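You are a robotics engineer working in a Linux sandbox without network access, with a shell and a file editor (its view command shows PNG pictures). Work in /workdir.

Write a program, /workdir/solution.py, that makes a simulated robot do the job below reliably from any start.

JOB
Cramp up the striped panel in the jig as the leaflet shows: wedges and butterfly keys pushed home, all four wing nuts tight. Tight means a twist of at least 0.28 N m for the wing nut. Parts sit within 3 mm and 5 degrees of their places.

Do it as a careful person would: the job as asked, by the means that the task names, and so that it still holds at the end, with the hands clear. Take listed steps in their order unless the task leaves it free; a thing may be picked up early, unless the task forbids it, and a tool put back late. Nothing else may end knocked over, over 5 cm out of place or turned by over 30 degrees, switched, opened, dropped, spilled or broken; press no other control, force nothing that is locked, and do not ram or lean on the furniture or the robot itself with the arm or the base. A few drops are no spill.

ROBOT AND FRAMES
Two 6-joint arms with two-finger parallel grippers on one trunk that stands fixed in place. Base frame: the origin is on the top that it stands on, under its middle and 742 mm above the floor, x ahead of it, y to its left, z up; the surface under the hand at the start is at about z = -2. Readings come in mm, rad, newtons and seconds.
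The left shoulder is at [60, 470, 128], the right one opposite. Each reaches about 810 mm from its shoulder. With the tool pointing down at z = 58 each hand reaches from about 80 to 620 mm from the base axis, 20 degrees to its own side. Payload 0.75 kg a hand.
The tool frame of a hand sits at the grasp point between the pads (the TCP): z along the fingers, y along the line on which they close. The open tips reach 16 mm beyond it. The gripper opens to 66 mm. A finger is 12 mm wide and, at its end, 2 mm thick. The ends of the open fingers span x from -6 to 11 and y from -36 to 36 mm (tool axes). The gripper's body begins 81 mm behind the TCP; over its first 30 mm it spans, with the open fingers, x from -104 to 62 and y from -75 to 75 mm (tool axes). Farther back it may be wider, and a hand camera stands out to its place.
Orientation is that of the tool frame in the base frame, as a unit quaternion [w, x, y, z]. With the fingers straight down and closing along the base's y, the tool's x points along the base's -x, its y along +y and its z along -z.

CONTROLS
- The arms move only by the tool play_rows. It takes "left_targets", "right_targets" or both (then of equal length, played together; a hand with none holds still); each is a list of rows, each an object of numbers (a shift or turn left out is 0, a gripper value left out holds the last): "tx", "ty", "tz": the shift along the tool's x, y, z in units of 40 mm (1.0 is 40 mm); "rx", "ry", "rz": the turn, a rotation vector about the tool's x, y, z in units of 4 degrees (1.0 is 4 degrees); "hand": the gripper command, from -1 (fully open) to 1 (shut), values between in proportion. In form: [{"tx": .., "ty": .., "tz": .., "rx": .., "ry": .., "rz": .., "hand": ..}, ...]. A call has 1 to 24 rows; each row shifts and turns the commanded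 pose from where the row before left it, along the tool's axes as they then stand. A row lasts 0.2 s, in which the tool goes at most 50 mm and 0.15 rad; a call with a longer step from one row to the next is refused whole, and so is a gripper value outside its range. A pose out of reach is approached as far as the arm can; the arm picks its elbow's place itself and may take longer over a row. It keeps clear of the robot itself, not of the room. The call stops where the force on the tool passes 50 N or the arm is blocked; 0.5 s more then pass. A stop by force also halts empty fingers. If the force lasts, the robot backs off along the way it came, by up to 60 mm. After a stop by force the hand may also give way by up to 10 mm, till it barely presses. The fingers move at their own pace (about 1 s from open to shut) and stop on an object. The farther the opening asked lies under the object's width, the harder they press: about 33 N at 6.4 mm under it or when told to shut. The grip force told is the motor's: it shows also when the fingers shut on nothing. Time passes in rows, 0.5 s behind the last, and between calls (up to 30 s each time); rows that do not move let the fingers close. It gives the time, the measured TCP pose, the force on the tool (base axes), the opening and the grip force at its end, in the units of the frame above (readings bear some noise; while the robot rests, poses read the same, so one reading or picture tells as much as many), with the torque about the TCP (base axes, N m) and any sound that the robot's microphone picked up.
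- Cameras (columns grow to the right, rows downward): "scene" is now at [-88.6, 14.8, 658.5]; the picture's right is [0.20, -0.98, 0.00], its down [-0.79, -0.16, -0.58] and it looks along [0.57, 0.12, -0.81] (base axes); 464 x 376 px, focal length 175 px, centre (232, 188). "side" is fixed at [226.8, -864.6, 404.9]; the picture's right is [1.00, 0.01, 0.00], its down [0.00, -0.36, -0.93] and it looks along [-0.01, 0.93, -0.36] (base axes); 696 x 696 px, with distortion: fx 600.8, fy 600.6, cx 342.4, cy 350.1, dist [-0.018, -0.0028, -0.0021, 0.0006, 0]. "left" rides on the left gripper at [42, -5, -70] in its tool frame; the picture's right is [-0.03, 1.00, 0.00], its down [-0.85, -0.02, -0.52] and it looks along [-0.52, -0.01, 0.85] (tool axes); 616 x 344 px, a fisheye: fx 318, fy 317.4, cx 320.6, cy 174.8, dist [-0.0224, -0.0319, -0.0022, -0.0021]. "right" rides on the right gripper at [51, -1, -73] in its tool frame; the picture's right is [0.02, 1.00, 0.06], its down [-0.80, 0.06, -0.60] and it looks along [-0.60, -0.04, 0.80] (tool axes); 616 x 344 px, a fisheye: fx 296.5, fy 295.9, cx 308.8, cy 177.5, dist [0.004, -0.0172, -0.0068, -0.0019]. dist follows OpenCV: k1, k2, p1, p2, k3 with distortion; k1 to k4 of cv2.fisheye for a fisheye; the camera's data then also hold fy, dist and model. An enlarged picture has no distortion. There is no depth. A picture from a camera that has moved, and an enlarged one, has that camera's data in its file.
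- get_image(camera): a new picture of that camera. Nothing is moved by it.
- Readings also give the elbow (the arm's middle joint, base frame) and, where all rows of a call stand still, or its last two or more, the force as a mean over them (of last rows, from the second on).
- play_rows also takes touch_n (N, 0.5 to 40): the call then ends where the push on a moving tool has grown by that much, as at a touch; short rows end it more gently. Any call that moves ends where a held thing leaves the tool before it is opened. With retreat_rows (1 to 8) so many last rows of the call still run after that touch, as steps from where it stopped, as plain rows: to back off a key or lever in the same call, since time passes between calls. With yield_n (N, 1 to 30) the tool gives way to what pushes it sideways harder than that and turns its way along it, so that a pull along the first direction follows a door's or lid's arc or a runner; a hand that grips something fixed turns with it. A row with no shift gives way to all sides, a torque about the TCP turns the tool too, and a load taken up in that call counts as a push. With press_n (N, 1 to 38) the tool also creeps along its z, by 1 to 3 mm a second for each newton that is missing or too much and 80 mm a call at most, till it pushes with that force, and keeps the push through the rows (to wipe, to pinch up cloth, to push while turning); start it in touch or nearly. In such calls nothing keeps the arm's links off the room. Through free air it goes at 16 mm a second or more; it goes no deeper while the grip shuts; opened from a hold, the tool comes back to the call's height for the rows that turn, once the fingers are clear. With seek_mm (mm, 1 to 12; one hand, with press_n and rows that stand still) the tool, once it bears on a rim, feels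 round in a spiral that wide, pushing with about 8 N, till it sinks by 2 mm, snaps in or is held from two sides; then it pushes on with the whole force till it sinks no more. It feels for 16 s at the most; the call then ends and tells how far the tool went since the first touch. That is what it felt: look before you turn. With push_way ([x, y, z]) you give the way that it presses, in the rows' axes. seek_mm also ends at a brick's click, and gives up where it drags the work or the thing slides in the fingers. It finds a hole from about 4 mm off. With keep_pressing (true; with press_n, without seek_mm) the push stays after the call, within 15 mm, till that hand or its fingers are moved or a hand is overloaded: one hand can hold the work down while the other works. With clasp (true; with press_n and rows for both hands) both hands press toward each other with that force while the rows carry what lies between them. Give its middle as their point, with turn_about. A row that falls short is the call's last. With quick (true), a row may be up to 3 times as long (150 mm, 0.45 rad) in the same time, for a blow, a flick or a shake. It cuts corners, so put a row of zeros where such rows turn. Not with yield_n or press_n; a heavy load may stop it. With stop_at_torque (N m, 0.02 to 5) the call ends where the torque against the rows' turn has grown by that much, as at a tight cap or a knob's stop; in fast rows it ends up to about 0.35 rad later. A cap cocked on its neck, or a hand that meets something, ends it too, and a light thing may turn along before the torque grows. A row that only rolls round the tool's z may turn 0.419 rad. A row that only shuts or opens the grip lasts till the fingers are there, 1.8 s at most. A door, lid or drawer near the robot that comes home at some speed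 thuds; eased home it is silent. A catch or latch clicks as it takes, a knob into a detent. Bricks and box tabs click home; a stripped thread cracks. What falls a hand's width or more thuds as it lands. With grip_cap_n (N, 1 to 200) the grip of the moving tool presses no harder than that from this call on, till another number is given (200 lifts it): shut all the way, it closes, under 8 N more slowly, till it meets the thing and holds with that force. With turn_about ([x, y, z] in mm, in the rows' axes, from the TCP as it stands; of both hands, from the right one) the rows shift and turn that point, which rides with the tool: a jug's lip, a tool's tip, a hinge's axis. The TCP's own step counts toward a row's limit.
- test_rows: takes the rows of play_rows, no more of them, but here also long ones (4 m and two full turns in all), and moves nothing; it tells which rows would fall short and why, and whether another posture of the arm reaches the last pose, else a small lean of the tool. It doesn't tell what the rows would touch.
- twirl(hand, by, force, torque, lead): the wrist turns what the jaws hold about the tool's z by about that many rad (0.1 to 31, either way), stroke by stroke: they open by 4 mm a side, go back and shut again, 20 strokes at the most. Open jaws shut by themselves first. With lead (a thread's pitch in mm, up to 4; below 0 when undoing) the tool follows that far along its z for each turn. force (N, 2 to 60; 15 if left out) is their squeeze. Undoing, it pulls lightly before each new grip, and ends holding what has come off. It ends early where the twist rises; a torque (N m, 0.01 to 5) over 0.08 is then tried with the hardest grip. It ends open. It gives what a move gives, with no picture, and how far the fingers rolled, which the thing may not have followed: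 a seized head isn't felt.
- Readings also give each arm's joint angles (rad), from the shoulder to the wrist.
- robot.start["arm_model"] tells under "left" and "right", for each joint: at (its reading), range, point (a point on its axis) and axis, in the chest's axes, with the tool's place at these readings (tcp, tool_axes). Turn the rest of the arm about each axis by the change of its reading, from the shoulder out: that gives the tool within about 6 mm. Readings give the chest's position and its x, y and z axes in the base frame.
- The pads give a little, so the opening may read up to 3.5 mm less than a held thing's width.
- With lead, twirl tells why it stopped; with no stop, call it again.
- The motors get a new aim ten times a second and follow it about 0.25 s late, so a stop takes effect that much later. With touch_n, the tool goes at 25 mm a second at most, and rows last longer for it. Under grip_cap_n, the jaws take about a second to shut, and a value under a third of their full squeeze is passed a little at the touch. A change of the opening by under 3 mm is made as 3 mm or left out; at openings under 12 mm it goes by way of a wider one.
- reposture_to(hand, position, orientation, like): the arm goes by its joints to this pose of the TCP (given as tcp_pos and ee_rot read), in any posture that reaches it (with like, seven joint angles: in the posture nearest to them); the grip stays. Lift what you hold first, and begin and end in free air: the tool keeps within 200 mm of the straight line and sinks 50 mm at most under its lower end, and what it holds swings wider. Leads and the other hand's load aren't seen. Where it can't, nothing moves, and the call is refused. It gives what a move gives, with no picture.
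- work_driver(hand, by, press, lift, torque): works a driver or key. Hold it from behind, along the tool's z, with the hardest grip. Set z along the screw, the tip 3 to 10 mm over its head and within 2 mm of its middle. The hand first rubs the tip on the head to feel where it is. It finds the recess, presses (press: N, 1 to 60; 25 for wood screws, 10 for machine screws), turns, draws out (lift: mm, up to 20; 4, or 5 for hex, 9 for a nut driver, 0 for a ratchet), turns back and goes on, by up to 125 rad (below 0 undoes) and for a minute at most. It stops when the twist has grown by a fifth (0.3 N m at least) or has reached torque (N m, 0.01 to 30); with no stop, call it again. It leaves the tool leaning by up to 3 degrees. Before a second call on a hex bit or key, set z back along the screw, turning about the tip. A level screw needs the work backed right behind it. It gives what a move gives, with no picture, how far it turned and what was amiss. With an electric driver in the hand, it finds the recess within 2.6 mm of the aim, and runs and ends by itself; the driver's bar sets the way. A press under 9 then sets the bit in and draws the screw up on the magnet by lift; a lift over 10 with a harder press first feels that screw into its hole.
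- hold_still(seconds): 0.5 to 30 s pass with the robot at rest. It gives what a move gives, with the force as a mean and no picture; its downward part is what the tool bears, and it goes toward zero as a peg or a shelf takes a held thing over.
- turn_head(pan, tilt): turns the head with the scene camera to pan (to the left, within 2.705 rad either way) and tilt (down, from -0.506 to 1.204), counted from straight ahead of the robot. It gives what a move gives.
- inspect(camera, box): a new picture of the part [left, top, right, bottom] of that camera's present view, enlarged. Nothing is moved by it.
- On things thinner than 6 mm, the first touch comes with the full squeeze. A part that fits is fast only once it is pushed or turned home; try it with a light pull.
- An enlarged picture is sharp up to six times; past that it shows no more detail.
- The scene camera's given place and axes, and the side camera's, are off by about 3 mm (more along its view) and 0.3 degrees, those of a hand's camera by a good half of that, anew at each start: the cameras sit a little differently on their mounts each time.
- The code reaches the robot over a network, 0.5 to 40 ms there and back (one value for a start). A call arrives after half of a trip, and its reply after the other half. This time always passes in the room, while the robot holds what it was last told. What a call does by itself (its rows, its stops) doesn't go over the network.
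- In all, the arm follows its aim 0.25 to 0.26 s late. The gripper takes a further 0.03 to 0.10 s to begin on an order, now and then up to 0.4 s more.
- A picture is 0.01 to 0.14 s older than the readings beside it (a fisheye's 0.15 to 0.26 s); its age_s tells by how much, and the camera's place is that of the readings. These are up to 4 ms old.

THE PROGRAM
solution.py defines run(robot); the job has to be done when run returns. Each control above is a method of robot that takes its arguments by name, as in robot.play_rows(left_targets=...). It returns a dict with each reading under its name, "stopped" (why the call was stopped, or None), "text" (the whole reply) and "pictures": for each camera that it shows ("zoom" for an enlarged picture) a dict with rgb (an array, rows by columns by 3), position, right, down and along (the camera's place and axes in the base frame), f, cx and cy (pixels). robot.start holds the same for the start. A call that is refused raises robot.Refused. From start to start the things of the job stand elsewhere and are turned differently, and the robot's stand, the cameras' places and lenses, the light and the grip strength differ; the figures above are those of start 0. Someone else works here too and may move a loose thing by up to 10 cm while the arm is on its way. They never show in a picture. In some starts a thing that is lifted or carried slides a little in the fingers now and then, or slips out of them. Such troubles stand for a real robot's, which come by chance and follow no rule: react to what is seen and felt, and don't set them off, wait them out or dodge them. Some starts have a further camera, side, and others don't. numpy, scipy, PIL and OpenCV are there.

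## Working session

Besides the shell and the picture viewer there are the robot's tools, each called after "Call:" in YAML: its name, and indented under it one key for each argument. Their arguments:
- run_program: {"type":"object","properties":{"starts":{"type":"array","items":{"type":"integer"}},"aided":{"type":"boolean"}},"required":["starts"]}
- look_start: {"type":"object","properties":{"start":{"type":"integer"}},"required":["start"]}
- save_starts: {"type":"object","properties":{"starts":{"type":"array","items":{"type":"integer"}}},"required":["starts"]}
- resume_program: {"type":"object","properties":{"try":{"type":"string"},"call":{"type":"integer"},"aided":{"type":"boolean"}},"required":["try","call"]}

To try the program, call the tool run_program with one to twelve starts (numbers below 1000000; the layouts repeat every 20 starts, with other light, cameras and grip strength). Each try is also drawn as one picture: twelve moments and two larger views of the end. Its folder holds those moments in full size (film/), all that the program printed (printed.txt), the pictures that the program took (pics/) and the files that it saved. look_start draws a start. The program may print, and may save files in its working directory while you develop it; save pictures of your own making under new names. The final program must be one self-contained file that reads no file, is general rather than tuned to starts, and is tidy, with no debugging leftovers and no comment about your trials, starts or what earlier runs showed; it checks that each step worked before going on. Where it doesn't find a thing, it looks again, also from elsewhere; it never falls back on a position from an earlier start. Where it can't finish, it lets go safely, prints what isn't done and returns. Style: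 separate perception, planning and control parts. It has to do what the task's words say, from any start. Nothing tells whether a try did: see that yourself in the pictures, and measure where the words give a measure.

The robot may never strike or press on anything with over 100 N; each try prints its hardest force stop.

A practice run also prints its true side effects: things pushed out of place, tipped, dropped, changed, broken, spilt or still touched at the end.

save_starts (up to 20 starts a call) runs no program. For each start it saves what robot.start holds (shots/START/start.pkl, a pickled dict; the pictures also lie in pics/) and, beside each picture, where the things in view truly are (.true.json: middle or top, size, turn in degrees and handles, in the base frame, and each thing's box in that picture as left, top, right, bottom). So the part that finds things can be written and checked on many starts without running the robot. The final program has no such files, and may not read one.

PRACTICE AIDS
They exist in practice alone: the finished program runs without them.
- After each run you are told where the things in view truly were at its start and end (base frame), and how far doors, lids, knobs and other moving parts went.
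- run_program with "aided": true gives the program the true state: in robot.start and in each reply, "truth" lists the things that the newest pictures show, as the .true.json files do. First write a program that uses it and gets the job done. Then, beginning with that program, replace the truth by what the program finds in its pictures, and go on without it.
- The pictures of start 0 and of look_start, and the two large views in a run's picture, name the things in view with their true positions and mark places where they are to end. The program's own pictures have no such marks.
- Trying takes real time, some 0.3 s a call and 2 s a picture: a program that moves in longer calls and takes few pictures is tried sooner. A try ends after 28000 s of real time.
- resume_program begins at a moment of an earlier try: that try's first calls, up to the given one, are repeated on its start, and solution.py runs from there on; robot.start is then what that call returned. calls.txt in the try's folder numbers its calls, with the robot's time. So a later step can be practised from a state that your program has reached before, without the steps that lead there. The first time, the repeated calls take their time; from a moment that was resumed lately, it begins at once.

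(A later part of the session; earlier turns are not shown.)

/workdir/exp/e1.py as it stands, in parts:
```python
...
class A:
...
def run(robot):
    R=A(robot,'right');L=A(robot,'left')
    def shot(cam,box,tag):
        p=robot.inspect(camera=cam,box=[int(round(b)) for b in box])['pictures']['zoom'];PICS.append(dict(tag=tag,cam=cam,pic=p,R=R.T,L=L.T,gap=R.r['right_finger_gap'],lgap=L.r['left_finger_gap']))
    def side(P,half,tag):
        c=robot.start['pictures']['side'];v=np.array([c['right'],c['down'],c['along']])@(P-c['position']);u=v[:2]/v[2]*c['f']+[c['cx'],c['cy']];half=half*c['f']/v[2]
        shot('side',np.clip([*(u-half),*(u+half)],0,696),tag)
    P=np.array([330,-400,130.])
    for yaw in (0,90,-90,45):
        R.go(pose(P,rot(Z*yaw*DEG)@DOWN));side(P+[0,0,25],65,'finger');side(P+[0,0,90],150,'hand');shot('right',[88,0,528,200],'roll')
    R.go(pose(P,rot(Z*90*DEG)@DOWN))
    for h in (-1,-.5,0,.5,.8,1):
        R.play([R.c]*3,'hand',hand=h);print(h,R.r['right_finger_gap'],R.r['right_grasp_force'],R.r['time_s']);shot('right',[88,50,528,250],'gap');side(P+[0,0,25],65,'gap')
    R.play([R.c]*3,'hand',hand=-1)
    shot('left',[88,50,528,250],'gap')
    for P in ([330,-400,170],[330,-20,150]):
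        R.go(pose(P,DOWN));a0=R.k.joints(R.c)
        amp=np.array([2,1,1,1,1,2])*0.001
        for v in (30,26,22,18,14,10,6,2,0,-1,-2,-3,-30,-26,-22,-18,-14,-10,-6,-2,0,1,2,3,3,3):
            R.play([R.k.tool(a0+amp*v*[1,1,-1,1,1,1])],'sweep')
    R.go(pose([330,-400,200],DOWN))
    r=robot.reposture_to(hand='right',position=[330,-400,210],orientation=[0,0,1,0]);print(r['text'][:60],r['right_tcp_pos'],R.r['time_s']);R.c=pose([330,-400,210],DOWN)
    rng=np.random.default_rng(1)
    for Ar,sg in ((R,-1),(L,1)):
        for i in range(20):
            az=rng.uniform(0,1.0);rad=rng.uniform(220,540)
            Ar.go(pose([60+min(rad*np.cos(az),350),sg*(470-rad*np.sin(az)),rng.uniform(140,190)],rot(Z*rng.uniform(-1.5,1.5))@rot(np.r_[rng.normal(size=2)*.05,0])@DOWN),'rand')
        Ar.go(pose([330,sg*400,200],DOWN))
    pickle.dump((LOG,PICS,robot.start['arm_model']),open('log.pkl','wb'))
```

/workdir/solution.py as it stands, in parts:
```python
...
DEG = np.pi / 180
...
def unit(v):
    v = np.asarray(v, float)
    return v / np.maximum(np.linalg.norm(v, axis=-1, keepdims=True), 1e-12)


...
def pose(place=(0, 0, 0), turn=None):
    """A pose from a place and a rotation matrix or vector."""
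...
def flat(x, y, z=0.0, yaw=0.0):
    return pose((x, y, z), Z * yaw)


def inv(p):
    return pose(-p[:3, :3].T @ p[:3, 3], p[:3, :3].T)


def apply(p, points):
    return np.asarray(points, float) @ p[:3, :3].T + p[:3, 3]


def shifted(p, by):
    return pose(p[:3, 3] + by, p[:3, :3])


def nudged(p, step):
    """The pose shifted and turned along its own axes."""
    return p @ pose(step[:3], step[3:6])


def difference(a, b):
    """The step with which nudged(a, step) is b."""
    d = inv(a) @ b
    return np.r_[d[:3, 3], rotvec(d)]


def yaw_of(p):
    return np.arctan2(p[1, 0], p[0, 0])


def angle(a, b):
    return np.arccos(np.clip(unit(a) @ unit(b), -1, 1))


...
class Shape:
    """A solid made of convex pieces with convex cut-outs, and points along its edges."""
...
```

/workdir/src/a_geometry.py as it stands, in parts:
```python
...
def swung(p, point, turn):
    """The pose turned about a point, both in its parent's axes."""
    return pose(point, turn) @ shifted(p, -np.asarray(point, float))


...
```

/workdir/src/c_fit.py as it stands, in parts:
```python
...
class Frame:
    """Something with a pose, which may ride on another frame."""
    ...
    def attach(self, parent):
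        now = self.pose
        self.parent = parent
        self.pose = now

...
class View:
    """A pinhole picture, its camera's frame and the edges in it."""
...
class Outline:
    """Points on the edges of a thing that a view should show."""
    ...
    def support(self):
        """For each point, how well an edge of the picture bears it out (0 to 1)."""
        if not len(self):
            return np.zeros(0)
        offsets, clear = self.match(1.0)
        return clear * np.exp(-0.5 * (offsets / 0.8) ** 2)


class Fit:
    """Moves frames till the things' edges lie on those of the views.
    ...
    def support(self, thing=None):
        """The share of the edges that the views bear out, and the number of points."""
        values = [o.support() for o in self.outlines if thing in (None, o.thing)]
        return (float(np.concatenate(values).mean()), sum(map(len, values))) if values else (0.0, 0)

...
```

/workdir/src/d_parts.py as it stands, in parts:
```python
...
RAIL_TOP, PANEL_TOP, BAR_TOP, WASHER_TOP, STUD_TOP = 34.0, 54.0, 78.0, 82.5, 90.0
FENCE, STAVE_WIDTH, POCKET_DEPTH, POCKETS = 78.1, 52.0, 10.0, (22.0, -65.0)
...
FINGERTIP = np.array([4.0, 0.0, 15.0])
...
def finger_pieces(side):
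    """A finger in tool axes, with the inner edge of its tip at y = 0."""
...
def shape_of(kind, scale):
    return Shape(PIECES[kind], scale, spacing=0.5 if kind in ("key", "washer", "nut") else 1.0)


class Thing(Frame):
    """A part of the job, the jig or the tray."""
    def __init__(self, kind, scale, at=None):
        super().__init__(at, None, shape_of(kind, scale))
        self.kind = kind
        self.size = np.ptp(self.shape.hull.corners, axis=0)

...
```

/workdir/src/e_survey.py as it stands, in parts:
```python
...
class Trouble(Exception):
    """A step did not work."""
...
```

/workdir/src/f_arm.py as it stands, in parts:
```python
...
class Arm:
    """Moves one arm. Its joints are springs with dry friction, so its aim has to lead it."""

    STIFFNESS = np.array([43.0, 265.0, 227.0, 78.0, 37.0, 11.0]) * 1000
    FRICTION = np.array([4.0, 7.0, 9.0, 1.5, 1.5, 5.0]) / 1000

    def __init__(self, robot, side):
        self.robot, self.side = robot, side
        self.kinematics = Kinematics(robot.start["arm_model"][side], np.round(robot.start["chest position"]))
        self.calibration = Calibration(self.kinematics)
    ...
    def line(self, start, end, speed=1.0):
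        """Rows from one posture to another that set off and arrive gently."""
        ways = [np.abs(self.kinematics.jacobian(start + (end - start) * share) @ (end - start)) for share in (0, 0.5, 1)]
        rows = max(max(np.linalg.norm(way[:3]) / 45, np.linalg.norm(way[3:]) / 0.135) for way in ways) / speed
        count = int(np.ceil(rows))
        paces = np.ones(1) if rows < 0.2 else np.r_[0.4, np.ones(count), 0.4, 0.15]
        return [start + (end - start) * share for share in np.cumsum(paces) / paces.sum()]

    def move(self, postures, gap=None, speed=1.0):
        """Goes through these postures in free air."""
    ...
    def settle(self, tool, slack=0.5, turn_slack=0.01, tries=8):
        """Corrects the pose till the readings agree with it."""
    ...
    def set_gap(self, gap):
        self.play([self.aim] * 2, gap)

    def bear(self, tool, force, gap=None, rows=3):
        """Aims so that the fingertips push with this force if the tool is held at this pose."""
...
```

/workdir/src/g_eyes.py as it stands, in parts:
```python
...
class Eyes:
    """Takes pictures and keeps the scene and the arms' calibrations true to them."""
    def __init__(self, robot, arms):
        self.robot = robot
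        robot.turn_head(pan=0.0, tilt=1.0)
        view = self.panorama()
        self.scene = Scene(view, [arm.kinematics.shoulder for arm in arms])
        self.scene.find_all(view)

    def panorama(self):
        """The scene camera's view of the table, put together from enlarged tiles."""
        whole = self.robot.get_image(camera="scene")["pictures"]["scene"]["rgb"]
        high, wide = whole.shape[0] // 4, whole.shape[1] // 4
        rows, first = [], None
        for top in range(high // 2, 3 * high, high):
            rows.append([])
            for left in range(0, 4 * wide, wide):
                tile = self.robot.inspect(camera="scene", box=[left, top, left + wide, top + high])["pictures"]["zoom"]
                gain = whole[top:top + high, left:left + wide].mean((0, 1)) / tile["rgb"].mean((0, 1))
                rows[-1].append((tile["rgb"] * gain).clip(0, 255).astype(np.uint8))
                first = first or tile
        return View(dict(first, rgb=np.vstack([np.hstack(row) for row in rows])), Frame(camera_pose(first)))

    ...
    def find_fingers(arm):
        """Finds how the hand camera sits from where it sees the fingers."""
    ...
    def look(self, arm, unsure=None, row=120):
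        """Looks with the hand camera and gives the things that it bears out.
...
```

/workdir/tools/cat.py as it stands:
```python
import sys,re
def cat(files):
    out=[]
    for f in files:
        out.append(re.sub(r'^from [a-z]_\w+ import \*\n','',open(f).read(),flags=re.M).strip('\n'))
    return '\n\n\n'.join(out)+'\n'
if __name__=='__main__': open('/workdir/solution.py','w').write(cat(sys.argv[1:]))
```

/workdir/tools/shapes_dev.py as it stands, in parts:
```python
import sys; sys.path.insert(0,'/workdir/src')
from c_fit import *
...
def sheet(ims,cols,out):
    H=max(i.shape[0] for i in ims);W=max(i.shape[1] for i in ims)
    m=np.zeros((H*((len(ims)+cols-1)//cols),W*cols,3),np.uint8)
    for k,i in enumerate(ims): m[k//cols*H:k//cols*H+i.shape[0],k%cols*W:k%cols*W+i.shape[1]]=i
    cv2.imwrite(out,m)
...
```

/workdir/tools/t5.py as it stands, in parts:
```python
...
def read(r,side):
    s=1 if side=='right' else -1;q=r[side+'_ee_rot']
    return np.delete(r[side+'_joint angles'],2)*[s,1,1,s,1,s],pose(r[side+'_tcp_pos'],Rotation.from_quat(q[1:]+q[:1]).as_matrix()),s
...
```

```bash
cd /workdir && cat > src/h_plan.py <<'E'
from g_eyes import *
# ======================================================================================
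# PLANNING: grips, hand-overs and ways through the air
# ======================================================================================

DOWN = np.diag([-1.0, 1.0, -1.0, 1.0])


def pointing(at, tilt=0.0):
    """The tool with its fingertips at a pose's origin, pointing down its z and closing along its y."""
    return at @ pose(5 * abs(np.sin(tilt)) * Z, Y * tilt) @ DOWN @ pose(-FINGERTIP)


class Grip:
    """A way to hold a thing: the tool's pose in the thing's axes."""

    def __init__(self, at, tilt, width, cost=0.0):
        self.tool, self.width = pointing(at, tilt), width
        self.opening = min(66.0, width + 13)
        self.cost = cost + (tilt / (10 * DEG)) ** 2


def grips_of(thing):
    scale = thing.scale
    across, along = (0, np.pi), (np.pi / 2, -np.pi / 2)
    yaws, width, height, offsets = {
        "key": (across, 38, 14, [0]),
        "wedge": (along, 30, 54, [0]),
        "bar": (across, 28, 10, [0, 25, -25]),
        "washer": (np.arange(12) * np.pi / 6, 24, 0.5, [0]),
        "nut": (along, 39, 11, [0]),
    }.get(thing.kind, (across, STAVE_WIDTH, 11.5, [0, 42, -42]))
    return [Grip(flat(offset * scale, 0, height * scale, yaw), tilt * DEG, width * scale, (offset / 15) ** 2)
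            for yaw in yaws for offset in offsets for tilt in (0, 6, -6, 12, -12, 18, -18, 25, -25)]


def likenesses(thing, at):
    """The poses in which a thing does as well as in this one."""
    count = {"dark stave": 1, "washer": 12, "nut": 12}.get(thing.kind, 2)
    return [at @ flat(0, 0, 0, 2 * np.pi * k / count) for k in range(count)]


class Planner:
    """Keeps the hands and what they hold within reach and clear of the scene."""

    def __init__(self, scene, arms):
        self.scene, self.arms = scene, arms

    @staticmethod
    def hand_points(arm, gap):
        points = [finger.shape.points[::9] + Y * side * gap / 2 for side, finger in zip((1, -1), arm.fingers)]
        return np.vstack(points + [arm.tool.shape.points])

    def clearance(self, points, but=(), table=True):
        """For each point, about how far it is from the nearest thing (30 mm at the most)."""
        room = np.minimum(30.0, points[:, 2] - self.scene.TABLE if table else np.full(len(points), 30.0))
        for thing in self.scene.things + self.scene.fixtures:
            if thing not in but:
                corners = apply(thing.pose, thing.shape.hull.corners)
                near = np.flatnonzero(((points > corners.min(0) - 30) & (points < corners.max(0) + 30)).all(1))
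                if len(near):
                    room[near] = np.minimum(room[near], thing.shape.clearance(apply(inv(thing.pose), points[near])))
        return room

    @staticmethod
    def strain(arm, joints, least_bend=0.42):
        """How awkward a posture is; infinite out of reach."""
        kinematics = arm.kinematics
        bend = joints[2] - kinematics.crank
        if bend < least_bend or (joints < kinematics.low + 0.25).any() or (joints > kinematics.high - 0.25).any():
            return np.inf
        return (max(0.0, 0.75 - bend) / 0.2) ** 2

    def within_reach(self, arm, tool):
        """The posture for a pose; where it is too far, the tool leans about its fingertips."""
        tip = apply(tool, FINGERTIP)
        hinge = unit(np.cross(tip - arm.kinematics.shoulder, Z))
        for lean in np.arange(0, 50 * DEG, 2 * DEG):
            joints = arm.calibration.joints(swung(tool, tip, hinge * lean))
            if joints[2] - arm.kinematics.crank > 0.36:
                return joints
        raise Trouble(f"a place is out of the {arm.side} arm's reach")

    def strains(self, arm, tools):
        """The strains of many poses that lie close together."""
        joints = arm.kinematics.joints(tools[0])
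        error = arm.kinematics.tool(joints) @ inv(arm.calibration.tool(joints))
        return np.array([self.strain(arm, arm.kinematics.joints(shifted(error @ tool, 12 * Z))) for tool in tools])

    def crowding(self, arm, tool, gap, but):
        """What it costs that the hand comes near other things; infinite if it touches."""
        points = self.hand_points(arm, gap)
        room = (self.clearance(apply(tool, points), but, table=False) - (FINGERTIP[2] - points[:, 2]) * 0.08).min()
        return np.inf if room < 0 else (max(0.0, 6 - room) / 3) ** 2

    def hops(self, thing, start, ends, arms):
        """The ways (cost, arm, grip, end) to carry a thing from one pose to one of some others."""
        grips, found = grips_of(thing), []
        for arm in arms:
            first = self.strains(arm, [start @ grip.tool for grip in grips])
            pairs = [(cost + grip.cost, grip, end) for cost, grip in zip(first, grips) if cost < np.inf for end in ends]
            tools = [end @ grip.tool for _, grip, end in pairs]
            for (cost, grip, end), tool, last in zip(pairs, tools, self.strains(arm, tools) if tools else []):
                if last < np.inf:
                    looking_away = 1 + tool[:3, 0] @ np.tanh((self.scene.jig.place - tool[:3, 3]) / 150 * (1, 1, 0))
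                    found.append((cost + last + 0.7 * looking_away, arm, grip, end))
        return sorted(found, key=lambda hop: hop[0])

    def best_hop(self, thing, start, ends, arms):
        best, crowded = (np.inf, None, None, None), {}
        for cost, arm, grip, end in self.hops(thing, start, ends, arms):
            if cost >= best[0]:
                break
            if (arm, grip) not in crowded:
                crowded[arm, grip] = self.crowding(arm, start @ grip.tool, grip.opening, [thing])
            cost += crowded[arm, grip]
            if cost < best[0]:
                cost += self.crowding(arm, shifted(end @ grip.tool, 12 * Z), grip.width + 4, [thing])
            if cost < best[0]:
                best = (cost, arm, grip, end)
        return best

    def resting_places(self, thing):
        """Free places on the table between the arms, the roomiest first."""
        found = []
        yaws = [np.pi / 2] if thing.size.max() > 100 else [0] if thing.kind == "washer" else np.arange(4) * np.pi / 4
        for x, y, yaw in itertools.product(range(80, 200, 12), range(-60, 61, 20), yaws):
            at = flat(x, y, self.scene.TABLE, yaw + yaw_of(self.scene.jig.pose))
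            room = self.clearance(apply(at, thing.shape.points[::8]), [thing], table=False).min()
            if room > 8:
                found.append((room - abs(y) / 20 - abs(x - 140) / 40, at))
        return [at for _, at in sorted(found, key=lambda place: -place[0])[:4]]

    def next_hop(self, thing, goal):
        """(arm, grip, end, last): to the goal, or to a place where the other hand or grip takes over."""
        cost, *hop = self.best_hop(thing, thing.pose, likenesses(thing, goal), self.arms)
        last = True
        for place in self.resting_places(thing) if cost > 6 else []:
            to_there, *first = self.best_hop(thing, thing.pose, likenesses(thing, place), self.arms)
            if to_there + 5 < cost:
                total = 5 + to_there + self.best_hop(thing, place, likenesses(thing, goal), self.arms)[0]
                if total < cost:
                    cost, hop, last = total, first, False
        if cost == np.inf:
            raise Trouble(f"no hand can get at the {thing.kind}")
        return (*hop, last)

    def best_tool(self, choices, gap, but=()):
        """The best (arm, pose) of some (cost, pose) choices for the empty hand."""
        best = (np.inf, None, None)
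        for arm in self.arms:
            costs = self.strains(arm, [tool for _, tool in choices]) + [cost for cost, _ in choices]
            for k in np.argsort(costs):
                if costs[k] < best[0] and (cost := costs[k] + self.crowding(arm, choices[k][1], gap, but)) < best[0]:
                    best = (cost, arm, choices[k][1])
        if best[1] is None:
            raise Trouble("no hand can get there")
        return best[1:]

    def room_along(self, arm, postures, gap):
        """The least clearance on a way, not counting what is near at its very ends."""
        points = self.hand_points(arm, gap)
        if arm.held:
            points = np.vstack([points, apply(arm.held.local, arm.held.shape.points[::9])])
        joints = [postures[0]] + [joints for a, b in itertools.pairwise(postures) for joints in arm.line(a, b, 0.4)]
        swept = np.array([apply(arm.calibration.tool(posture), points) for posture in joints])
        room = self.clearance(swept.reshape(-1, 3), [arm.held]).reshape(len(swept), -1).min(1)
        aside = np.minimum(*(np.linalg.norm((swept - swept[k])[..., :2], axis=-1).max(1) for k in (0, -1)))
        return np.where(aside < 12, 30.0, room + (25 - 0.4 * aside).clip(0)).min()

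    def way(self, arm, tool, gap):
        """Postures that take the tool to a pose: up, over and down, no higher than is needed."""
        start, end, best = arm.tool.pose, self.within_reach(arm, tool), (-np.inf, None)
        shoulder = arm.kinematics.shoulder
        for turn_aside in (False, True):
            for height in (0, 90, 120, 150, 175, 200, 240):
                up, down = ([self.within_reach(arm, shifted(at, Z * (height - at[2, 3])))] if height > at[2, 3] + 3 else []
                            for at in (start, tool))
                postures = up + down + [end]
                if turn_aside:
                    middle = arm.kinematics.joints(flat(shoulder[0] + 270, 0.75 * shoulder[1], max(height, 150)) @ DOWN)
                    postures = up + [np.r_[middle[:5], roll] for roll in (arm.joints[5], end[5])] + down + [end]
                room = self.room_along(arm, [arm.joints] + postures, gap)
                if room > 22:
                    return postures
                best = max(best, (room, postures), key=lambda way: way[0])
        if best[0] < 6:
            raise Trouble(f"the {arm.side} arm has no clear way")
        return best[1]
E
python - <<'E'
s=open('/workdir/src/d_parts.py').read().replace("self.kind = kind\n","self.kind, self.scale = kind, scale\n");open('/workdir/src/d_parts.py','w').write(s)
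E
cat > src/i_job.py <<'E'
from h_plan import *
class Job:
    def __init__(self, robot):
        self.arms = [Arm(robot, side) for side in ("left", "right")]
        for arm in self.arms:
            arm.move([arm.calibration.joints(self.parking(arm))], 66)
            Eyes.find_fingers(arm)
        self.eyes = Eyes(robot, self.arms)
        self.scene = self.eyes.scene
        self.planner = Planner(self.scene, self.arms)
        self.placed = []

    @staticmethod
    def parking(arm):
        x, y, _ = arm.kinematics.shoulder
        return flat(x + 230, 1.1 * y, 290) @ DOWN

    def in_jig(self, x, y, z, yaw=0.0):
        return self.scene.jig.pose @ flat(*np.multiply((x, y, z), self.scene.scale), yaw)

    def travel(self, arm, tool, gap=None):
        for other in self.arms:
            if other is not arm:
                self.park(other)
        arm.move(self.planner.way(arm, tool, max(arm.gap, gap or 0)), gap)

    def park(self, arm):
        if np.linalg.norm(arm.tool.place - self.parking(arm)[:3, 3]) > 60:
            arm.move(self.planner.way(arm, self.parking(arm), arm.gap))

    def step(self, arm, by, gap=None):
        arm.move([self.planner.within_reach(arm, shifted(arm.tool.pose, by))], gap, speed=0.3)

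    def fetch(self, arm, thing, grip):
        doubt = [4, 4, 0.2, 0, 0, 5 / thing.size.max()]
        over = thing.size[2] - apply(grip.tool, FINGERTIP)[2]
        self.travel(arm, shifted(thing.pose @ grip.tool, (over + 35) * Z), grip.opening)
        for height, slack in ((over + 5, 1.5), (0, 0.7)):
            if thing not in self.eyes.look(arm, {thing: doubt}, row=170):
                raise Trouble(f"the {thing.kind} is not where it was")
            arm.settle(arm.calibration.tool(self.planner.within_reach(arm, shifted(thing.pose @ grip.tool, height * Z))), slack, 0.015)
        arm.set_gap(0)
        if abs(arm.gap - grip.width + 1.5) > 3.5:
            raise Trouble(f"the {thing.kind} is not in the fingers")
        thing.attach(arm.tool)
        off = difference(inv(thing.local), grip.tool)
        thing.local = inv(nudged(inv(thing.local), off * (0, 1, 0, 1, 0, 1)))
        arm.held = thing
        self.step(arm, 30 * Z)
        if thing not in self.eyes.look(arm):
            raise Trouble(f"the {thing.kind} is not held as it should be")

    def align(self, arm, at, slack=0.5, looks=3):
        """Brings the held thing to a pose by sight."""
        thing = arm.held
        turn_slack = max(0.005, slack / thing.size.max())
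        for _ in range(looks):
            seen = self.eyes.look(arm)
            if thing not in seen:
                raise Trouble(f"the {thing.kind} is not held as it should be")
            off = difference(thing.pose, at)
            if np.linalg.norm(off[:3] * (1, 1, 0.5)) < 1.3 * slack and np.linalg.norm(off[3:]) < 1.5 * turn_slack:
                return
            arm.settle(at @ inv(thing.local), slack, turn_slack)

    def release(self, arm, gap):
        thing = arm.held
        arm.set_gap(gap)
        thing.attach(None)
        arm.held = None

    def lay_stave(self, kind, row):
        x = FENCE - (row + 0.5) * STAVE_WIDTH
        yaw = np.pi / 2 if row == 0 else -np.pi / 2
        goal = self.in_jig(x - (2.3 if row == 2 else 10), 0, RAIL_TOP, yaw)
        thing = min((t for t in self.scene.of(kind) if t not in self.placed), key=lambda t: angle(t.pose[:3, 0], goal[:3, 0]))
        arm, grip, end, last = self.planner.next_hop(thing, goal)
        self.fetch(arm, thing, grip)
        self.travel(arm, shifted(end, 40 * Z) @ inv(thing.local))
        self.align(arm, shifted(end, 23 * Z), 0.8)
        arm.settle(shifted(end, 13 * Z) @ inv(thing.local), 0.8, 0.006, 3)
        arm.bear(shifted(end, (8 if row == 2 else 0) * Z) @ inv(thing.local), -Z * (0 if row == 2 else 1))
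        self.eyes.look(arm)
        self.release(arm, grip.width + 3)
        thing.pose = end
        self.step(arm, 30 * Z)
        self.eyes.look(arm, {thing: [1, 2, 1, 0.01, 0.01, 0.01]})
        self.placed.append(thing)
        self.close_up(thing, self.in_jig(x, 0, RAIL_TOP))

    def close_up(self, stave, home):
        scale = self.scene.scale
        touch = home @ flat(-STAVE_WIDTH / 2 * scale - 5, 0, 20 * scale - 8)
        arm, tool = self.planner.best_tool([((tilt / 10) ** 2 , pointing(touch @ flat(0, 0, 0, yaw), tilt * DEG))
                                            for yaw in (0, np.pi) for tilt in (0, 10, -10, 20, -20)], 0, self.placed)
        way = home[:3, 0]
        off = (home[:3, 3] - stave.place) @ way
        self.travel(arm, shifted(tool, 30 * Z - way * (off + 7)), 0)
        self.eyes.look(arm)
        arm.settle(shifted(tool, -way * (off + 7)), 1.5, 0.02)
        arm.bear(tool, 5 * way, rows=6)
        arm.bear(shifted(tool, -5 * way), 0 * way)
        self.step(arm, 30 * Z)
        stave.pose = shifted(stave.pose, off * way)
        self.eyes.look(arm, {stave: [0.5, 2, 0.5, 0.005, 0.005, 0.01]})

    def steps(self):
        return [(self.lay_stave, "dark stave", 0), (self.lay_stave, "light stave", 1), (self.lay_stave, "dark stave", 2)]


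def run(robot):
    job = Job(robot)
    for step, *arguments in job.steps():
        step(*arguments)
E
cat > exp/dev.py <<'E'
import pickle, base64, zlib, io, os, traceback, sys
np.set_printoptions(precision=2, suppress=True, linewidth=220)
_LOG = open('log.txt', 'w'); _DATA = []; _T0 = time.time(); os.makedirs('v', exist_ok=True)
class _Bot:
    def __init__(s, robot, n=0): s.r = robot; s.n = n; s.start = robot.start; s.Refused = robot.Refused; s.t = 0
    def __getattr__(s, name):
        def call(**kw):
            out = getattr(s.r, name)(**kw); s.n += 1; s.t = out.get('time_s', s.t); s.last = out
            extra = [l for l in out['text'].split('\n') if l and not l.startswith(('time_s', 'left', 'right', 'chest', 'head'))]
            if extra and name not in ('inspect', 'get_image'): log('TEXT', extra, out['stopped'])
            return out
        return call
def log(*a): print(f'[{BOT.n} {BOT.t:.0f}s]', *a, file=_LOG, flush=True)
def _fmt(d): return np.r_[d[:3], d[3:] / DEG].round(1)
def _wrap(cls, name):
    def deco(f):
        old = getattr(cls, name)
        setattr(cls, name, lambda self, *a, **k: f(old, self, *a, **k))
    return deco
def _overlay(view, things, name):
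    im = view.rgb[..., ::-1].astype(float); im = np.ascontiguousarray((255 * (im / 255) ** 0.7).astype(np.uint8))
    for t in things:
        o = Outline(view, t, things, 6)
        for p, s in zip(o.pixels, o.support()):
            cv2.circle(im, tuple(np.rint(p * 16).astype(int)), 12, (0, 255, 0) if s > .4 else (0, 0, 255), -1, cv2.LINE_AA, 4)
    cv2.putText(im, name, (5, 20), 0, .6, (0, 255, 255), 2); return im
def _save(view, things, arm=None):
    cv2.imwrite(f'v/{BOT.n:04d}.jpg', view.rgb[..., ::-1], [cv2.IMWRITE_JPEG_QUALITY, 95])
    _DATA.append(('view', BOT.n, dict(f=view.f, centre=view.centre, cam=view.camera.pose, things=[(t.kind, t.scale, t.pose) for t in things],
                                      tool=arm and arm.tool.pose, gap=arm and arm.gap, joints=arm and arm.joints, side=arm and arm.side)))
@_wrap(Arm, 'picture')
def _(old, self, *a, **k):
    global VIEW
    VIEW = old(self, *a, **k); return VIEW
@_wrap(Eyes, 'panorama')
def _(old, self, *a, **k):
    v = old(self, *a, **k); _save(v, []); return v
@_wrap(Calibration, 'learn')
def _(old, self, joints, tool, cov):
    _DATA.append(('learn', BOT.n, self.kinematics.shoulder[1] > 0, joints, tool, cov, self.tool(joints), self.doubt(joints))); old(self, joints, tool, cov)
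@_wrap(Eyes, 'look')
def _(old, self, arm, *a, **k):
    before = arm.tool.pose; held = arm.held; hb = held and held.local; un = (a[0] if a else k.get('unsure')) or {}; ub = {t: t.pose for t in un}; t0 = time.process_time()
    out = old(self, arm, *a, **k); t0 = time.process_time() - t0
    _save(VIEW, self.scene.things, arm)
    def sup(t): s, n = Fit([VIEW], [t], {}, self.scene.things).support(); return f'{s:.2f}/{n}'
    log(' look', arm.side[0], 'dtool', _fmt(difference(before, arm.tool.pose)), 'seen', len(out), 'jig', sup(self.scene.jig),
        *(['held', sup(held), _fmt(difference(hb, held.local)), 'injig', _fmt(difference(self.scene.jig.pose, held.pose) / np.repeat([self.scene.scale, 1], 3))] if held else []),
        *[f'{t.kind} {sup(t)} {_fmt(difference(p, t.pose))} injig {_fmt(difference(self.scene.jig.pose, t.pose) / np.repeat([self.scene.scale, 1], 3))}' for t, p in ub.items()], f'{t0:.1f}s')
    return out
@_wrap(Arm, 'play')
def _(old, self, aims, *a, **k):
    q0, a0 = self.joints, self.aim
    try: return old(self, aims, *a, **k)
    finally: _DATA.append(('play', BOT.n, self.side, q0, a0, np.array(aims), self.joints, self.force, self.moment, self.gap, self.friction.copy()))
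@_wrap(Arm, 'settle')
def _(old, self, tool, *a, **k):
    n = BOT.n; out = old(self, tool, *a, **k)
    log(' settle', a, BOT.n - n, 'calls', out, (self.tip - apply(tool, FINGERTIP)).round(1), _fmt(difference(tool, self.tool.pose))[3:], 'bend', round(self.joints[2] - self.kinematics.crank, 2)); return out
@_wrap(Arm, 'bear')
def _(old, self, tool, force, *a, **k):
    out = old(self, tool, force, *a, **k); log(' bear', np.round(force, 1), 'off', (self.tip - apply(tool, FINGERTIP)).round(1), _fmt(difference(tool, self.tool.pose))[3:], 'F', self.force, 'gap', self.gap); return out
@_wrap(Arm, 'set_gap')
def _(old, self, gap, *a, **k):
    out = old(self, gap, *a, **k); log(' gap', round(gap, 1), '->', self.gap, BOT.last[self.side + '_grasp_force'], 'N'); return out
@_wrap(Planner, 'next_hop')
def _(old, self, thing, *a, **k):
    t0 = time.process_time(); out = old(self, thing, *a, **k)
    log('HOP', thing.kind, thing.place.round(), out[0].side, 'cost', round(out[1].cost, 1), 'to', out[2][:3, 3].round(), out[3], f'{time.process_time() - t0:.1f}s'); return out
@_wrap(Planner, 'way')
def _(old, self, arm, *a, **k):
    t0 = time.process_time(); out = old(self, arm, *a, **k)
    log(' way', arm.side[0], [arm.calibration.tool(q)[:3, 3].round().astype(int).tolist() for q in out], f'{time.process_time() - t0:.1f}s'); return out
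class _P(pickle.Pickler):
    def persistent_id(s, o):
        if o is BOT: return 'bot'
        if isinstance(o, type) and globals().get(o.__name__) is o and o.__module__ == __name__: return ('cls', o.__name__)
        if isinstance(o, Shape):
            for t in JOB.scene.things:
                if t.shape is o: return ('shape', t.kind, t.scale)
class _U(pickle.Unpickler):
    def persistent_load(s, p): return BOT if p == 'bot' else globals()[p[1]] if p[0] == 'cls' else shape_of(*p[1:])
def run(robot):
    global BOT, JOB
    BOT = _Bot(robot); first = 0
    try:
        if robot.start.get('time_s', 1) > 0:
            JOB, first, BOT.n = _U(io.BytesIO(zlib.decompress(base64.b64decode(STATE)))).load()
        else:
            JOB = Job(BOT)
            log('scale', JOB.scene.scale, 'jig', JOB.scene.jig.place, yaw_of(JOB.scene.jig.pose) / DEG, len(JOB.scene.things), 'mounts', [_fmt(difference(np.eye(4), a.mount.local)) for a in JOB.arms])
        for k, (step, *arguments) in list(enumerate(JOB.steps()))[first:LAST] + [(min(LAST, len(JOB.steps())), (EXTRA,))]:
            b = io.BytesIO(); _P(b).dump((JOB, k, BOT.n)); open(f'state_{k:02d}_{BOT.n}.txt', 'wb').write(base64.b64encode(zlib.compress(b.getvalue())))
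            log('STEP', k, step.__name__, arguments, f'real {time.time() - _T0:.0f}', 'friction', *[(a.friction * 1e3).round(1) for a in JOB.arms]); step(*arguments)
        print('DONE', BOT.n, round(time.time() - _T0))
    except Exception as e:
        log(traceback.format_exc()); print('FAIL', BOT.n, repr(e))
    pickle.dump(_DATA, open('data.pkl', 'wb'))
def EXTRA(): pass
E
cat > tools/mk.py <<'E'
"""mk.py [last=N] [state=runs/x:K] [extra=exp/file.py] [final]"""
import sys,glob
from cat import cat
o=dict((a.split('=')+[''])[:2] for a in sys.argv[1:])
files=sorted(glob.glob('/workdir/src/?_*.py'))
if 'final' in o: s=cat(files)
else:
    s=cat(files+['/workdir/exp/dev.py']+([o['extra']] if 'extra' in o else []))+f"LAST={o.get('last',99)}\n"
    if 'state' in o:
        d,k=o['state'].split(':');f=glob.glob(f'/workdir/runs/{d}/state_{int(k):02d}_*')[0];s+=f"STATE={open(f).read()!r}\n";print('resume call',f.split('_')[-1][:-4])
open('/workdir/solution.py','w').write(s);compile(s,'s','exec')
E
cat > tools/show.py <<'E'
"""show.py run n1 n2 ... [raw] [k=scale] [c=cols]"""
import sys,pickle;sys.path.insert(0,'/workdir/src')
from g_eyes import *
from shapes_dev import sheet
FS=[Shape(finger_pieces(s),spacing=5) for s in(1,-1)]
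def load(run):
    return {d[1]:d[2] for d in pickle.load(open(f'/workdir/runs/{run}/data.pkl','rb')) if d[0]=='view'}
def view(run,V,n):
    d=V[n];rgb=cv2.imread(f'/workdir/runs/{run}/v/{n:04d}.jpg')[...,::-1]
    cov=[Frame(d['tool']@pose((x,s*(d['gap']/2-.5),.5)),None,f) for s,f in zip((1,-1),FS) for x in(-.6,.8)] if d['side'] else []
    return View(dict(rgb=rgb,f=d['f'],cx=d['centre'][0]+.5,cy=d['centre'][1]+.5),Frame(d['cam']),cov),[Thing(*t) for t in d['things']]
def overlay(v,things,name,k):
    im=cv2.resize((255*(v.rgb[...,::-1]/255)**0.7).astype(np.uint8),None,fx=k,fy=k,interpolation=cv2.INTER_AREA if k<1 else cv2.INTER_CUBIC)
    for t in things:
        o=Outline(v,t,things,7/k)
        for p,s in zip(o.pixels,o.support()): cv2.circle(im,tuple(np.rint(((p+.5)*k-.5)*16).astype(int)),12,(0,255,0) if s>.4 else (0,0,255),-1,cv2.LINE_AA,4)
    cv2.putText(im,name,(5,20),0,.6,(0,255,255),2);return im
if __name__=='__main__':
    run=sys.argv[1];V=load(run);o=dict((a.split('=')+[''])[:2] for a in sys.argv[2:] if not a.lstrip('-').isdigit());ims=[]
    for a in sys.argv[2:]:
        if a.lstrip('-').isdigit():
            n=sorted(V)[int(a)] if int(a)<0 else min(V,key=lambda n:abs(n-int(a)));v,th=view(run,V,n);ims.append(overlay(v,[] if 'raw' in o else th,str(n),float(o.get('k',.65))))
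    sheet(ims,min(len(ims),int(o.get('c',3))),'/workdir/view/a.png')
E
python tools/mk.py
```

```text
(no output)
```

Call:
run_program:
  starts: [9]

```text
start 9: the program ran to its end; ended at 223 s after 155 calls; force stops 0; side effects: none; picture: runs/009_start9/film.png
truly, at the start (base frame, mm): dark stave middle [110.0, 216.0, 9.0], turned -100.0 degrees; light stave middle [373.0, 303.0, 9.0], turned -82.0 degrees; dark stave middle [260.0, 291.0, 9.0], turned -63.0 degrees; butterfly key middle [437.0, 120.0, 11.0], turned -100.0 degrees; butterfly key middle [452.0, 228.0, 11.0], turned -97.0 degrees; butterfly key middle [513.0, 226.0, 11.0], turned -107.0 degrees; butterfly key middle [513.0, 307.0, 11.0], turned -101.0 degrees; clamping bar middle [295.0, -251.0, 11.0], turned -6.0 degrees; clamping bar middle [279.0, -337.0, 11.0], turned 3.0 degrees; red wedge middle [472.0, -443.0, 46.0], turned 86.0 degrees; red wedge middle [467.0, -511.0, 46.0], turned 86.0 degrees; thick washer middle [354.0, -435.0, 20.0], turned -105.0 degrees; thick washer middle [350.0, -503.0, 20.0], turned -99.0 degrees; thick washer middle [413.0, -438.0, 20.0], turned 110.0 degrees; thick washer middle [408.0, -507.0, 20.0], turned 72.0 degrees; wing nut middle [225.0, -445.0, 20.0], turned 101.0 degrees
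truly, at the end (base frame, mm): dark stave middle [240.0, -57.0, 43.0], turned -92.0 degrees; light stave middle [292.0, -59.0, 43.0], turned -92.0 degrees; dark stave middle [345.0, -60.0, 43.0], turned 88.0 degrees; butterfly key middle [437.0, 120.0, 11.0], turned -100.0 degrees; butterfly key middle [452.0, 228.0, 11.0], turned -97.0 degrees; butterfly key middle [513.0, 226.0, 11.0], turned -107.0 degrees; butterfly key middle [513.0, 307.0, 11.0], turned -101.0 degrees; clamping bar middle [295.0, -251.0, 11.0], turned -6.0 degrees; clamping bar middle [279.0, -337.0, 11.0], turned 3.0 degrees; red wedge middle [472.0, -443.0, 46.0], turned 86.0 degrees; red wedge middle [467.0, -511.0, 46.0], turned 86.0 degrees; thick washer middle [354.0, -435.0, 20.0], turned -105.0 degrees; thick washer middle [350.0, -503.0, 20.0], turned -99.0 degrees; thick washer middle [413.0, -438.0, 20.0], turned 110.0 degrees; thick washer middle [408.0, -507.0, 20.0], turned 72.0 degrees; wing nut middle [225.0, -445.0, 20.0], turned 101.0 degrees
DONE 155 211
```

```bash
cd /workdir && cut -c1-210 runs/009_start9/log.txt
```

```text
[2 3s]  gap 66 -> 66.1 0.1 N
[4 5s]  gap 24 -> 23.5 0.0 N
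[7 8s]  gap 66 -> 66.1 0.1 N
[9 10s]  gap 24 -> 24.4 0.2 N
[24 12s] scale 1.0136321501416377 jig [295.93 -58.17  -3.  ] -2.0453499319328965 21 mounts [array([ 2.7, -0.9, -3.4, -0.2,  0. , -0.1]), array([ 0.6, -0.4, -3.9,  0. , -0.1,  0.4])]
[24 12s] STEP 0 lay_stave ['dark stave', 0] real 25 friction [4.  7.  9.  1.5 1.5 5. ] [4.  7.  9.  1.5 1.5 5. ]
[24 12s] HOP dark stave [264. 293.  -4.] left cost 1.4 to [339. -60.  31.] True 0.0s
[24 12s]  way l [[267, 287, 65]] 0.0s
[26 25s]  look l dtool [ 4.3  7.9  2.5  2.2  1.9 -1.5] seen 5 jig 0.55/104 dark stave 0.91/337 [ 0.6  0.1  0.2 -0.  -0.  -0.1] injig [-43.4 344.8  -0.5  -0.    0.  -61. ] 0.4s
[27 28s]  settle (1.5, 0.015) 1 calls True [-0.3  0.4 -0.2] [-0.2  0.2 -0.4] bend 2.0
[28 28s]  look l dtool [ 0.2  0.5  0.2 -0.   0.1 -0.1] seen 4 jig 0.50/63 dark stave 0.91/345 [ 0.2 -0.3  0.   0.  -0.   0.1] injig [-43.5 344.5  -0.4  -0.    0.  -61. ] 0.3s
[29 30s]  settle (0.7, 0.015) 1 calls True [-0.4 -0.1  0.4] [0.1 0.1 0.2] bend 2.01
[30 31s]  gap 0 -> 51.8 31.4 N
[32 33s]  look l dtool [0.1 0.  0.3 0.2 0.  0.1] seen 3 jig 0.19/10 held 0.80/352 [-1.1  0.2  0.   0.1  0.1  0.3] injig [-44.2 344.4  27.3  -0.4   0.5 -61.2] 0.2s
[32 33s]  way l [[267, 286, 150], [339, -52, 150], [339, -52, 98]] 0.2s
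[35 44s]  look l dtool [-3.5 -1.2  0.7  0.2 -0.1  0.3] seen 3 jig 0.78/589 held 0.63/355 [ 0.2  0.1  0.1  0.3 -0.1  0. ] injig [43.4  6.2 57.6  1.9 -0.9 89.8] 0.4s
[37 47s]  settle (0.8, 0.005) 2 calls True [0.2 0.1 0.4] [ 0.  -0.  -0.1] bend 0.66
[38 47s]  look l dtool [ 0.3 -0.1 -0.  -0.1  0.1  0. ] seen 3 jig 0.70/609 held 0.67/354 [-0.1 -0.   0.1 -0.1  0.  -0. ] injig [42.3 -0.3 57.3 -0.1  0.1 90. ] 0.3s
[41 51s]  settle (0.8, 0.006, 3) 3 calls False [-0.8  0.7 -3.6] [ 0.   0.  -0.4] bend 0.71
[42 52s]  bear [-0. -0. -1.] off [-1.  -0.3  1.2] [-0.2 -0.1  0.3] F [-2.4  2.7  2. ] gap 51.8
[43 52s]  look l dtool [-0.4 -0.1  0.   0.1  0.1  0.1] seen 2 jig 0.77/584 held 0.71/354 [ 0.2 -0.1 -0.1 -0.1 -0.2  0. ] injig [41.4  0.1 34.9  0.1 -0.3 89.7] 0.3s
[44 54s]  gap 55.7 -> 56.0 0.0 N
[46 56s]  look l dtool [ 0.4 -0.1 -0.2 -0.1 -0.  -0. ] seen 3 jig 0.72/813 dark stave 0.85/354 [-0.3  0.7  0.2 -0.1  0.1 -0.3] injig [41.4 -0.3 34.2 -0.2 -0.1 89.7] 0.4s
[46 56s]  way l [[290, 517, 290]] 0.0s
[47 62s]  way r [[304, -58, 89]] 0.0s
[49 66s]  look r dtool [-6.7  1.8  2.   1.1 -1.9  1.1] seen 2 jig 0.50/128 0.3s
[50 69s]  settle (1.5, 0.02) 1 calls True [ 0.8 -0.5 -1.9] [-0.  -0.1  0.2] bend 1.25
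[51 71s]  bear [ 5.  -0.2  0. ] off [-4.5 -1.6 -2.4] [ 0.4  0.9 -0.2] F [-18.3 -13.5  -0.5] gap 0.0
[52 72s]  bear [ 0. -0.  0.] off [-0.6  0.  -4. ] [0.3 0.4 0.1] F [ 7.  10.1 -1.5] gap 0.0
[54 74s]  look r dtool [ 0.2 -0.7  0.7 -0.  -0.1  0.2] seen 2 jig 0.53/162 dark stave 0.58/244 [ 0.1  0.2  0.1 -0.  -0.  -0. ] injig [51.8  0.3 34.2 -0.2 -0.1 89.6] 0.3s
[54 74s] STEP 1 lay_stave ['light stave', 1] real 80 friction [4.1 7.6 7.8 1.4 0.9 4.4] [4.1 7.  8.  1.7 0.9 5.3]
[54 74s] HOP light stave [378. 305.  -3.] left cost 0.4 to [286. -58.  31.] True 0.0s
[54 74s]  way r [[290, -517, 290]] 0.0s
[55 79s]  way l [[377, 310, 66]] 0.0s
[57 83s]  look l dtool [ 0.8 -0.4  1.3  0.   0.2  0. ] seen 2 jig 0.00/0 light stave 0.92/413 [ 0.7 -0.2  0.  -0.  -0.   0.1] injig [ 67.9 361.4  -0.4   0.    0.  100.2] 0.3s
[58 85s]  settle (1.5, 0.015) 1 calls True [ 0.1 -0.1  0.3] [-0.  -0.2  0.1] bend 1.9
[59 85s]  look l dtool [-0.  -0.1  0.2 -0.1  0.1 -0. ] seen 1 jig 0.00/0 light stave 0.92/463 [ 0.2  0.3  0.  -0.  -0.  -0. ] injig [ 67.6 361.6  -0.4   0.    0.  100.2] 0.3s
[67 93s]  settle (0.7, 0.015) 8 calls False [-1.4  0.8 -0.6] [-0.2 -0.1 -0.2] bend 1.92
[68 95s]  gap 0 -> 51.8 31.1 N
[70 97s]  look l dtool [ 0.5  0.4 -0.1 -0.   0.   0.1] seen 2 jig 0.00/0 held 0.89/472 [ 0.3  0.3  0.3 -0.1 -0.2 -0.1] injig [ 64.8 361.   27.6   0.4   0.  100.2] 0.2s
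[70 97s]  way l [[374, 312, 150], [286, -51, 150], [286, -51, 97]] 0.1s
[73 104s]  look l dtool [-1.3 -0.6 -0.1 -0.1 -0.  -0.1] seen 3 jig 0.79/387 held 0.86/469 [ 0.1  0.3 -0.3  0.   0.1  0. ] injig [-7.8  4.8 58.4  1.5 -1.7 90.3] 0.4s
[81 115s]  settle (0.8, 0.005) 8 calls False [-0.4 -0.6  2.7] [0.  0.1 0.1] bend 0.68
[82 115s]  look l dtool [-0.2  0.2  0.2 -0.  -0.  -0. ] seen 3 jig 0.76/398 held 0.88/479 [-0.2 -0.6  0.4 -0.  -0.   0.1] injig [-9.9 -0.7 59.6 -0.  -0.  90. ] 0.3s
[83 117s]  settle (0.8, 0.005) 1 calls True [-0.2 -0.5 -0.5] [ 0.   0.  -0.1] bend 0.69
[84 117s]  look l dtool [-0.1 -0.1 -0.1 -0.   0.  -0. ] seen 3 jig 0.75/381 held 0.88/477 [-0.1  0.  -0.1 -0.   0.  -0. ] injig [-10.   -0.5  56.2  -0.    0.   90. ] 0.3s
[87 121s]  settle (0.8, 0.006, 3) 3 calls False [ 1.5 -0.2  2.5] [0.4 0.1 0.1] bend 0.71
[88 123s]  bear [-0. -0. -1.] off [ 0.2 -0.3  3.9] [0.1 0.2 0.2] F [-0.4  0.7  5.4] gap 51.8
[89 123s]  look l dtool [ 0.1  0.1 -0.2  0.   0.   0. ] seen 3 jig 0.79/214 held 0.89/477 [-0.3 -0.1  0.2  0.   1.6  0. ] injig [-9.6 -0.7 38.3 -1.6  1.3 89.8] 0.3s
[90 124s]  gap 55.7 -> 56.0 0.1 N
[92 126s]  look l dtool [-0.2 -0.3  0.  -0.  -0.  -0. ] seen 3 jig 0.74/464 light stave 0.91/477 [-0.3 -0.3 -0.2  0.1 -0.1 -0.1] injig [-9.6 -0.3 33.8  0.1 -0.  89.9] 0.4s
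[92 126s]  way l [[290, 517, 290]] 0.0s
[93 132s]  way r [[252, -57, 89]] 0.0s
[95 137s]  look r dtool [-0.9 -0.2  0.3  0.2 -0.  -0.3] seen 3 jig 0.65/550 0.3s
[96 139s]  settle (1.5, 0.02) 1 calls True [ 0.4 -0.4 -0.4] [ 0.1 -0.1  0.3] bend 1.36
[97 141s]  bear [ 5.  -0.2  0. ] off [-2.8 -1.  -0.5] [0.  0.5 0.1] F [-16.8 -14.2   4.1] gap 0.0
[98 143s]  bear [ 0. -0.  0.] off [ 1.2  1.  -1. ] [-0.2 -0.1  0.1] F [4.4 5.6 1.1] gap 0.0
[100 144s]  look r dtool [-0.1 -0.   0.2  0.1  0.  -0.1] seen 3 jig 0.58/600 light stave 0.72/280 [ 0.7  0.   0.  -0.1 -0.   0.1] injig [ 0.2  0.4 33.8  0.1 -0.1 90.1] 0.3s
[100 144s] STEP 2 lay_stave ['dark stave', 2] real 143 friction [4.2 7.7 5.2 2.4 0.4 4.2] [4.1 7.  8.  2.1 0.9 5.4]
[100 144s] HOP dark stave [114. 218.  -4.] left cost 0.0 to [241. -56.  31.] True 0.0s
[100 144s]  way r [[290, -517, 290]] 0.0s
[101 150s]  way l [[114, 222, 66]] 0.0s
[103 153s]  look l dtool [-1.3 -0.4  1.3  0.2 -0.   0. ] seen 1 jig 0.00/0 dark stave 0.92/324 [ 3.1 -0.7  0.  -0.   0.   0. ] injig [-190.5  262.9   -1.    -0.     0.   -97.7] 0.2s
[104 155s]  settle (1.5, 0.015) 1 calls True [-0.3 -0.8  0.9] [ 0.2 -0.1 -0.2] bend 2.18
[105 155s]  look l dtool [-0.   0.   0.4 -0.   0.1 -0. ] seen 1 jig 0.00/0 dark stave 0.93/359 [ 0.2  0.   0.   0.   0.  -0.1] injig [-190.5  262.7   -1.    -0.     0.   -97.8] 0.2s
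[107 158s]  settle (0.7, 0.015) 2 calls True [ 0.   0.2 -0.5] [-0.1  0.   0. ] bend 2.2
[108 160s]  gap 0 -> 51.8 30.2 N
[110 162s]  look l dtool [0. 0. 0. 0. 0. 0.] seen 1 jig 0.00/0 held 0.89/384 [ 0.2 -0.2  1.   0.1 -0.   0.2] injig [-189.9  263.    29.1    0.4   -0.3  -97.5] 0.1s
[110 162s]  way l [[114, 220, 120], [241, -52, 120], [241, -52, 97]] 0.1s
[113 169s]  look l dtool [-0.7  0.1 -0.6  0.1 -0.1 -0. ] seen 4 jig 0.85/196 held 0.80/373 [-0.4 -0.  -0.8  0.   0.   0. ] injig [-56.1  -1.1  74.1   0.3   0.5 -90.4] 0.3s
[121 179s]  settle (0.8, 0.005) 8 calls False [ 1.5 -3.5  2.5] [ 0.3  0.7 -0.1] bend 0.63
[122 179s]  look l dtool [-0.2  0.2 -0.   0.1 -0.   0. ] seen 4 jig 0.80/267 held 0.73/385 [ 0.2  0.4 -0.   0.1 -0.  -0. ] injig [-52.3  -3.5  59.2  -0.1  -0.9 -90. ] 0.3s
[130 188s]  settle (0.8, 0.005) 8 calls False [-1.1 -0.1 -0.4] [-0.3 -0.2 -0. ] bend 0.64
[131 188s]  look l dtool [-0.3 -0.1 -0.1  0.   0.   0. ] seen 4 jig 0.88/189 held 0.71/375 [ 0.3 -0.3  0.1 -0.  -0.  -0. ] injig [-55.5   0.   56.5  -0.1   0.4 -90. ] 0.3s
[139 196s]  settle (0.8, 0.005) 8 calls False [ 0.6 -1.4  0.3] [ 0.2  0.2 -0.1] bend 0.64
[142 200s]  settle (0.8, 0.006, 3) 3 calls False [ 0.7 -0.6  1.8] [ 0.1 -0.1 -0.1] bend 0.66
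[143 201s]  bear [-0. -0. -0.] off [ 0.6 -1.   1.1] [ 0.1  0.1 -0.1] F [  5.9 -16.7   1.6] gap 51.8
[144 201s]  look l dtool [-0.  -0.1 -0.1  0.1 -0.  -0. ] seen 4 jig 0.83/263 held 0.78/386 [-0.1  0.2  0.3 -0.1 -0.1  0. ] injig [-53.3  -0.8  43.3  -0.   -0.2 -89.8] 0.3s
[145 203s]  gap 55.7 -> 55.7 0.0 N
[147 204s]  look l dtool [ 0.   0.2 -0.2 -0.  -0.   0. ] seen 4 jig 0.80/451 dark stave 0.88/340 [-0.1 -0.2 -0.4  0.1  0.2  0.7] injig [-54.4   0.1  33.6   0.2   0.1 -89.3] 0.4s
[147 204s]  way l [[290, 517, 290]] 0.0s
[148 211s]  way r [[206, -55, 89]] 0.0s
[150 215s]  look r dtool [-0.2  0.1 -0.2 -0.1 -0.1 -0.1] seen 4 jig 0.70/857 0.3s
[151 217s]  settle (1.5, 0.02) 1 calls True [-0.1  0.1 -0.4] [ 0.4 -0.3  0. ] bend 1.43
[152 219s]  bear [ 5.  -0.2  0. ] off [-2.5 -1.1 -0.9] [0.1 0.8 0.2] F [-15.1 -13.4  -0.9] gap 0.0
[153 221s]  bear [ 0. -0.  0.] off [ 0.2  0.4 -1.1] [0.  0.4 0.3] F [ 4.8  8.5 -0.1] gap 0.0
[155 223s]  look r dtool [-0.   0.   0.2  0.1 -0.  -0.1] seen 4 jig 0.73/894 dark stave 0.64/184 [-0.   0.1 -0.1  0.1  0.  -0.7] injig [-51.6   0.4  33.5   0.3   0.  -89.8] 0.3s
[155 223s] STEP 3 EXTRA [] real 211 friction [ 4.5 10.4  2.8  2.2  1.   3.5] [4.1 7.  8.4 2.7 0.9 5.4]
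```

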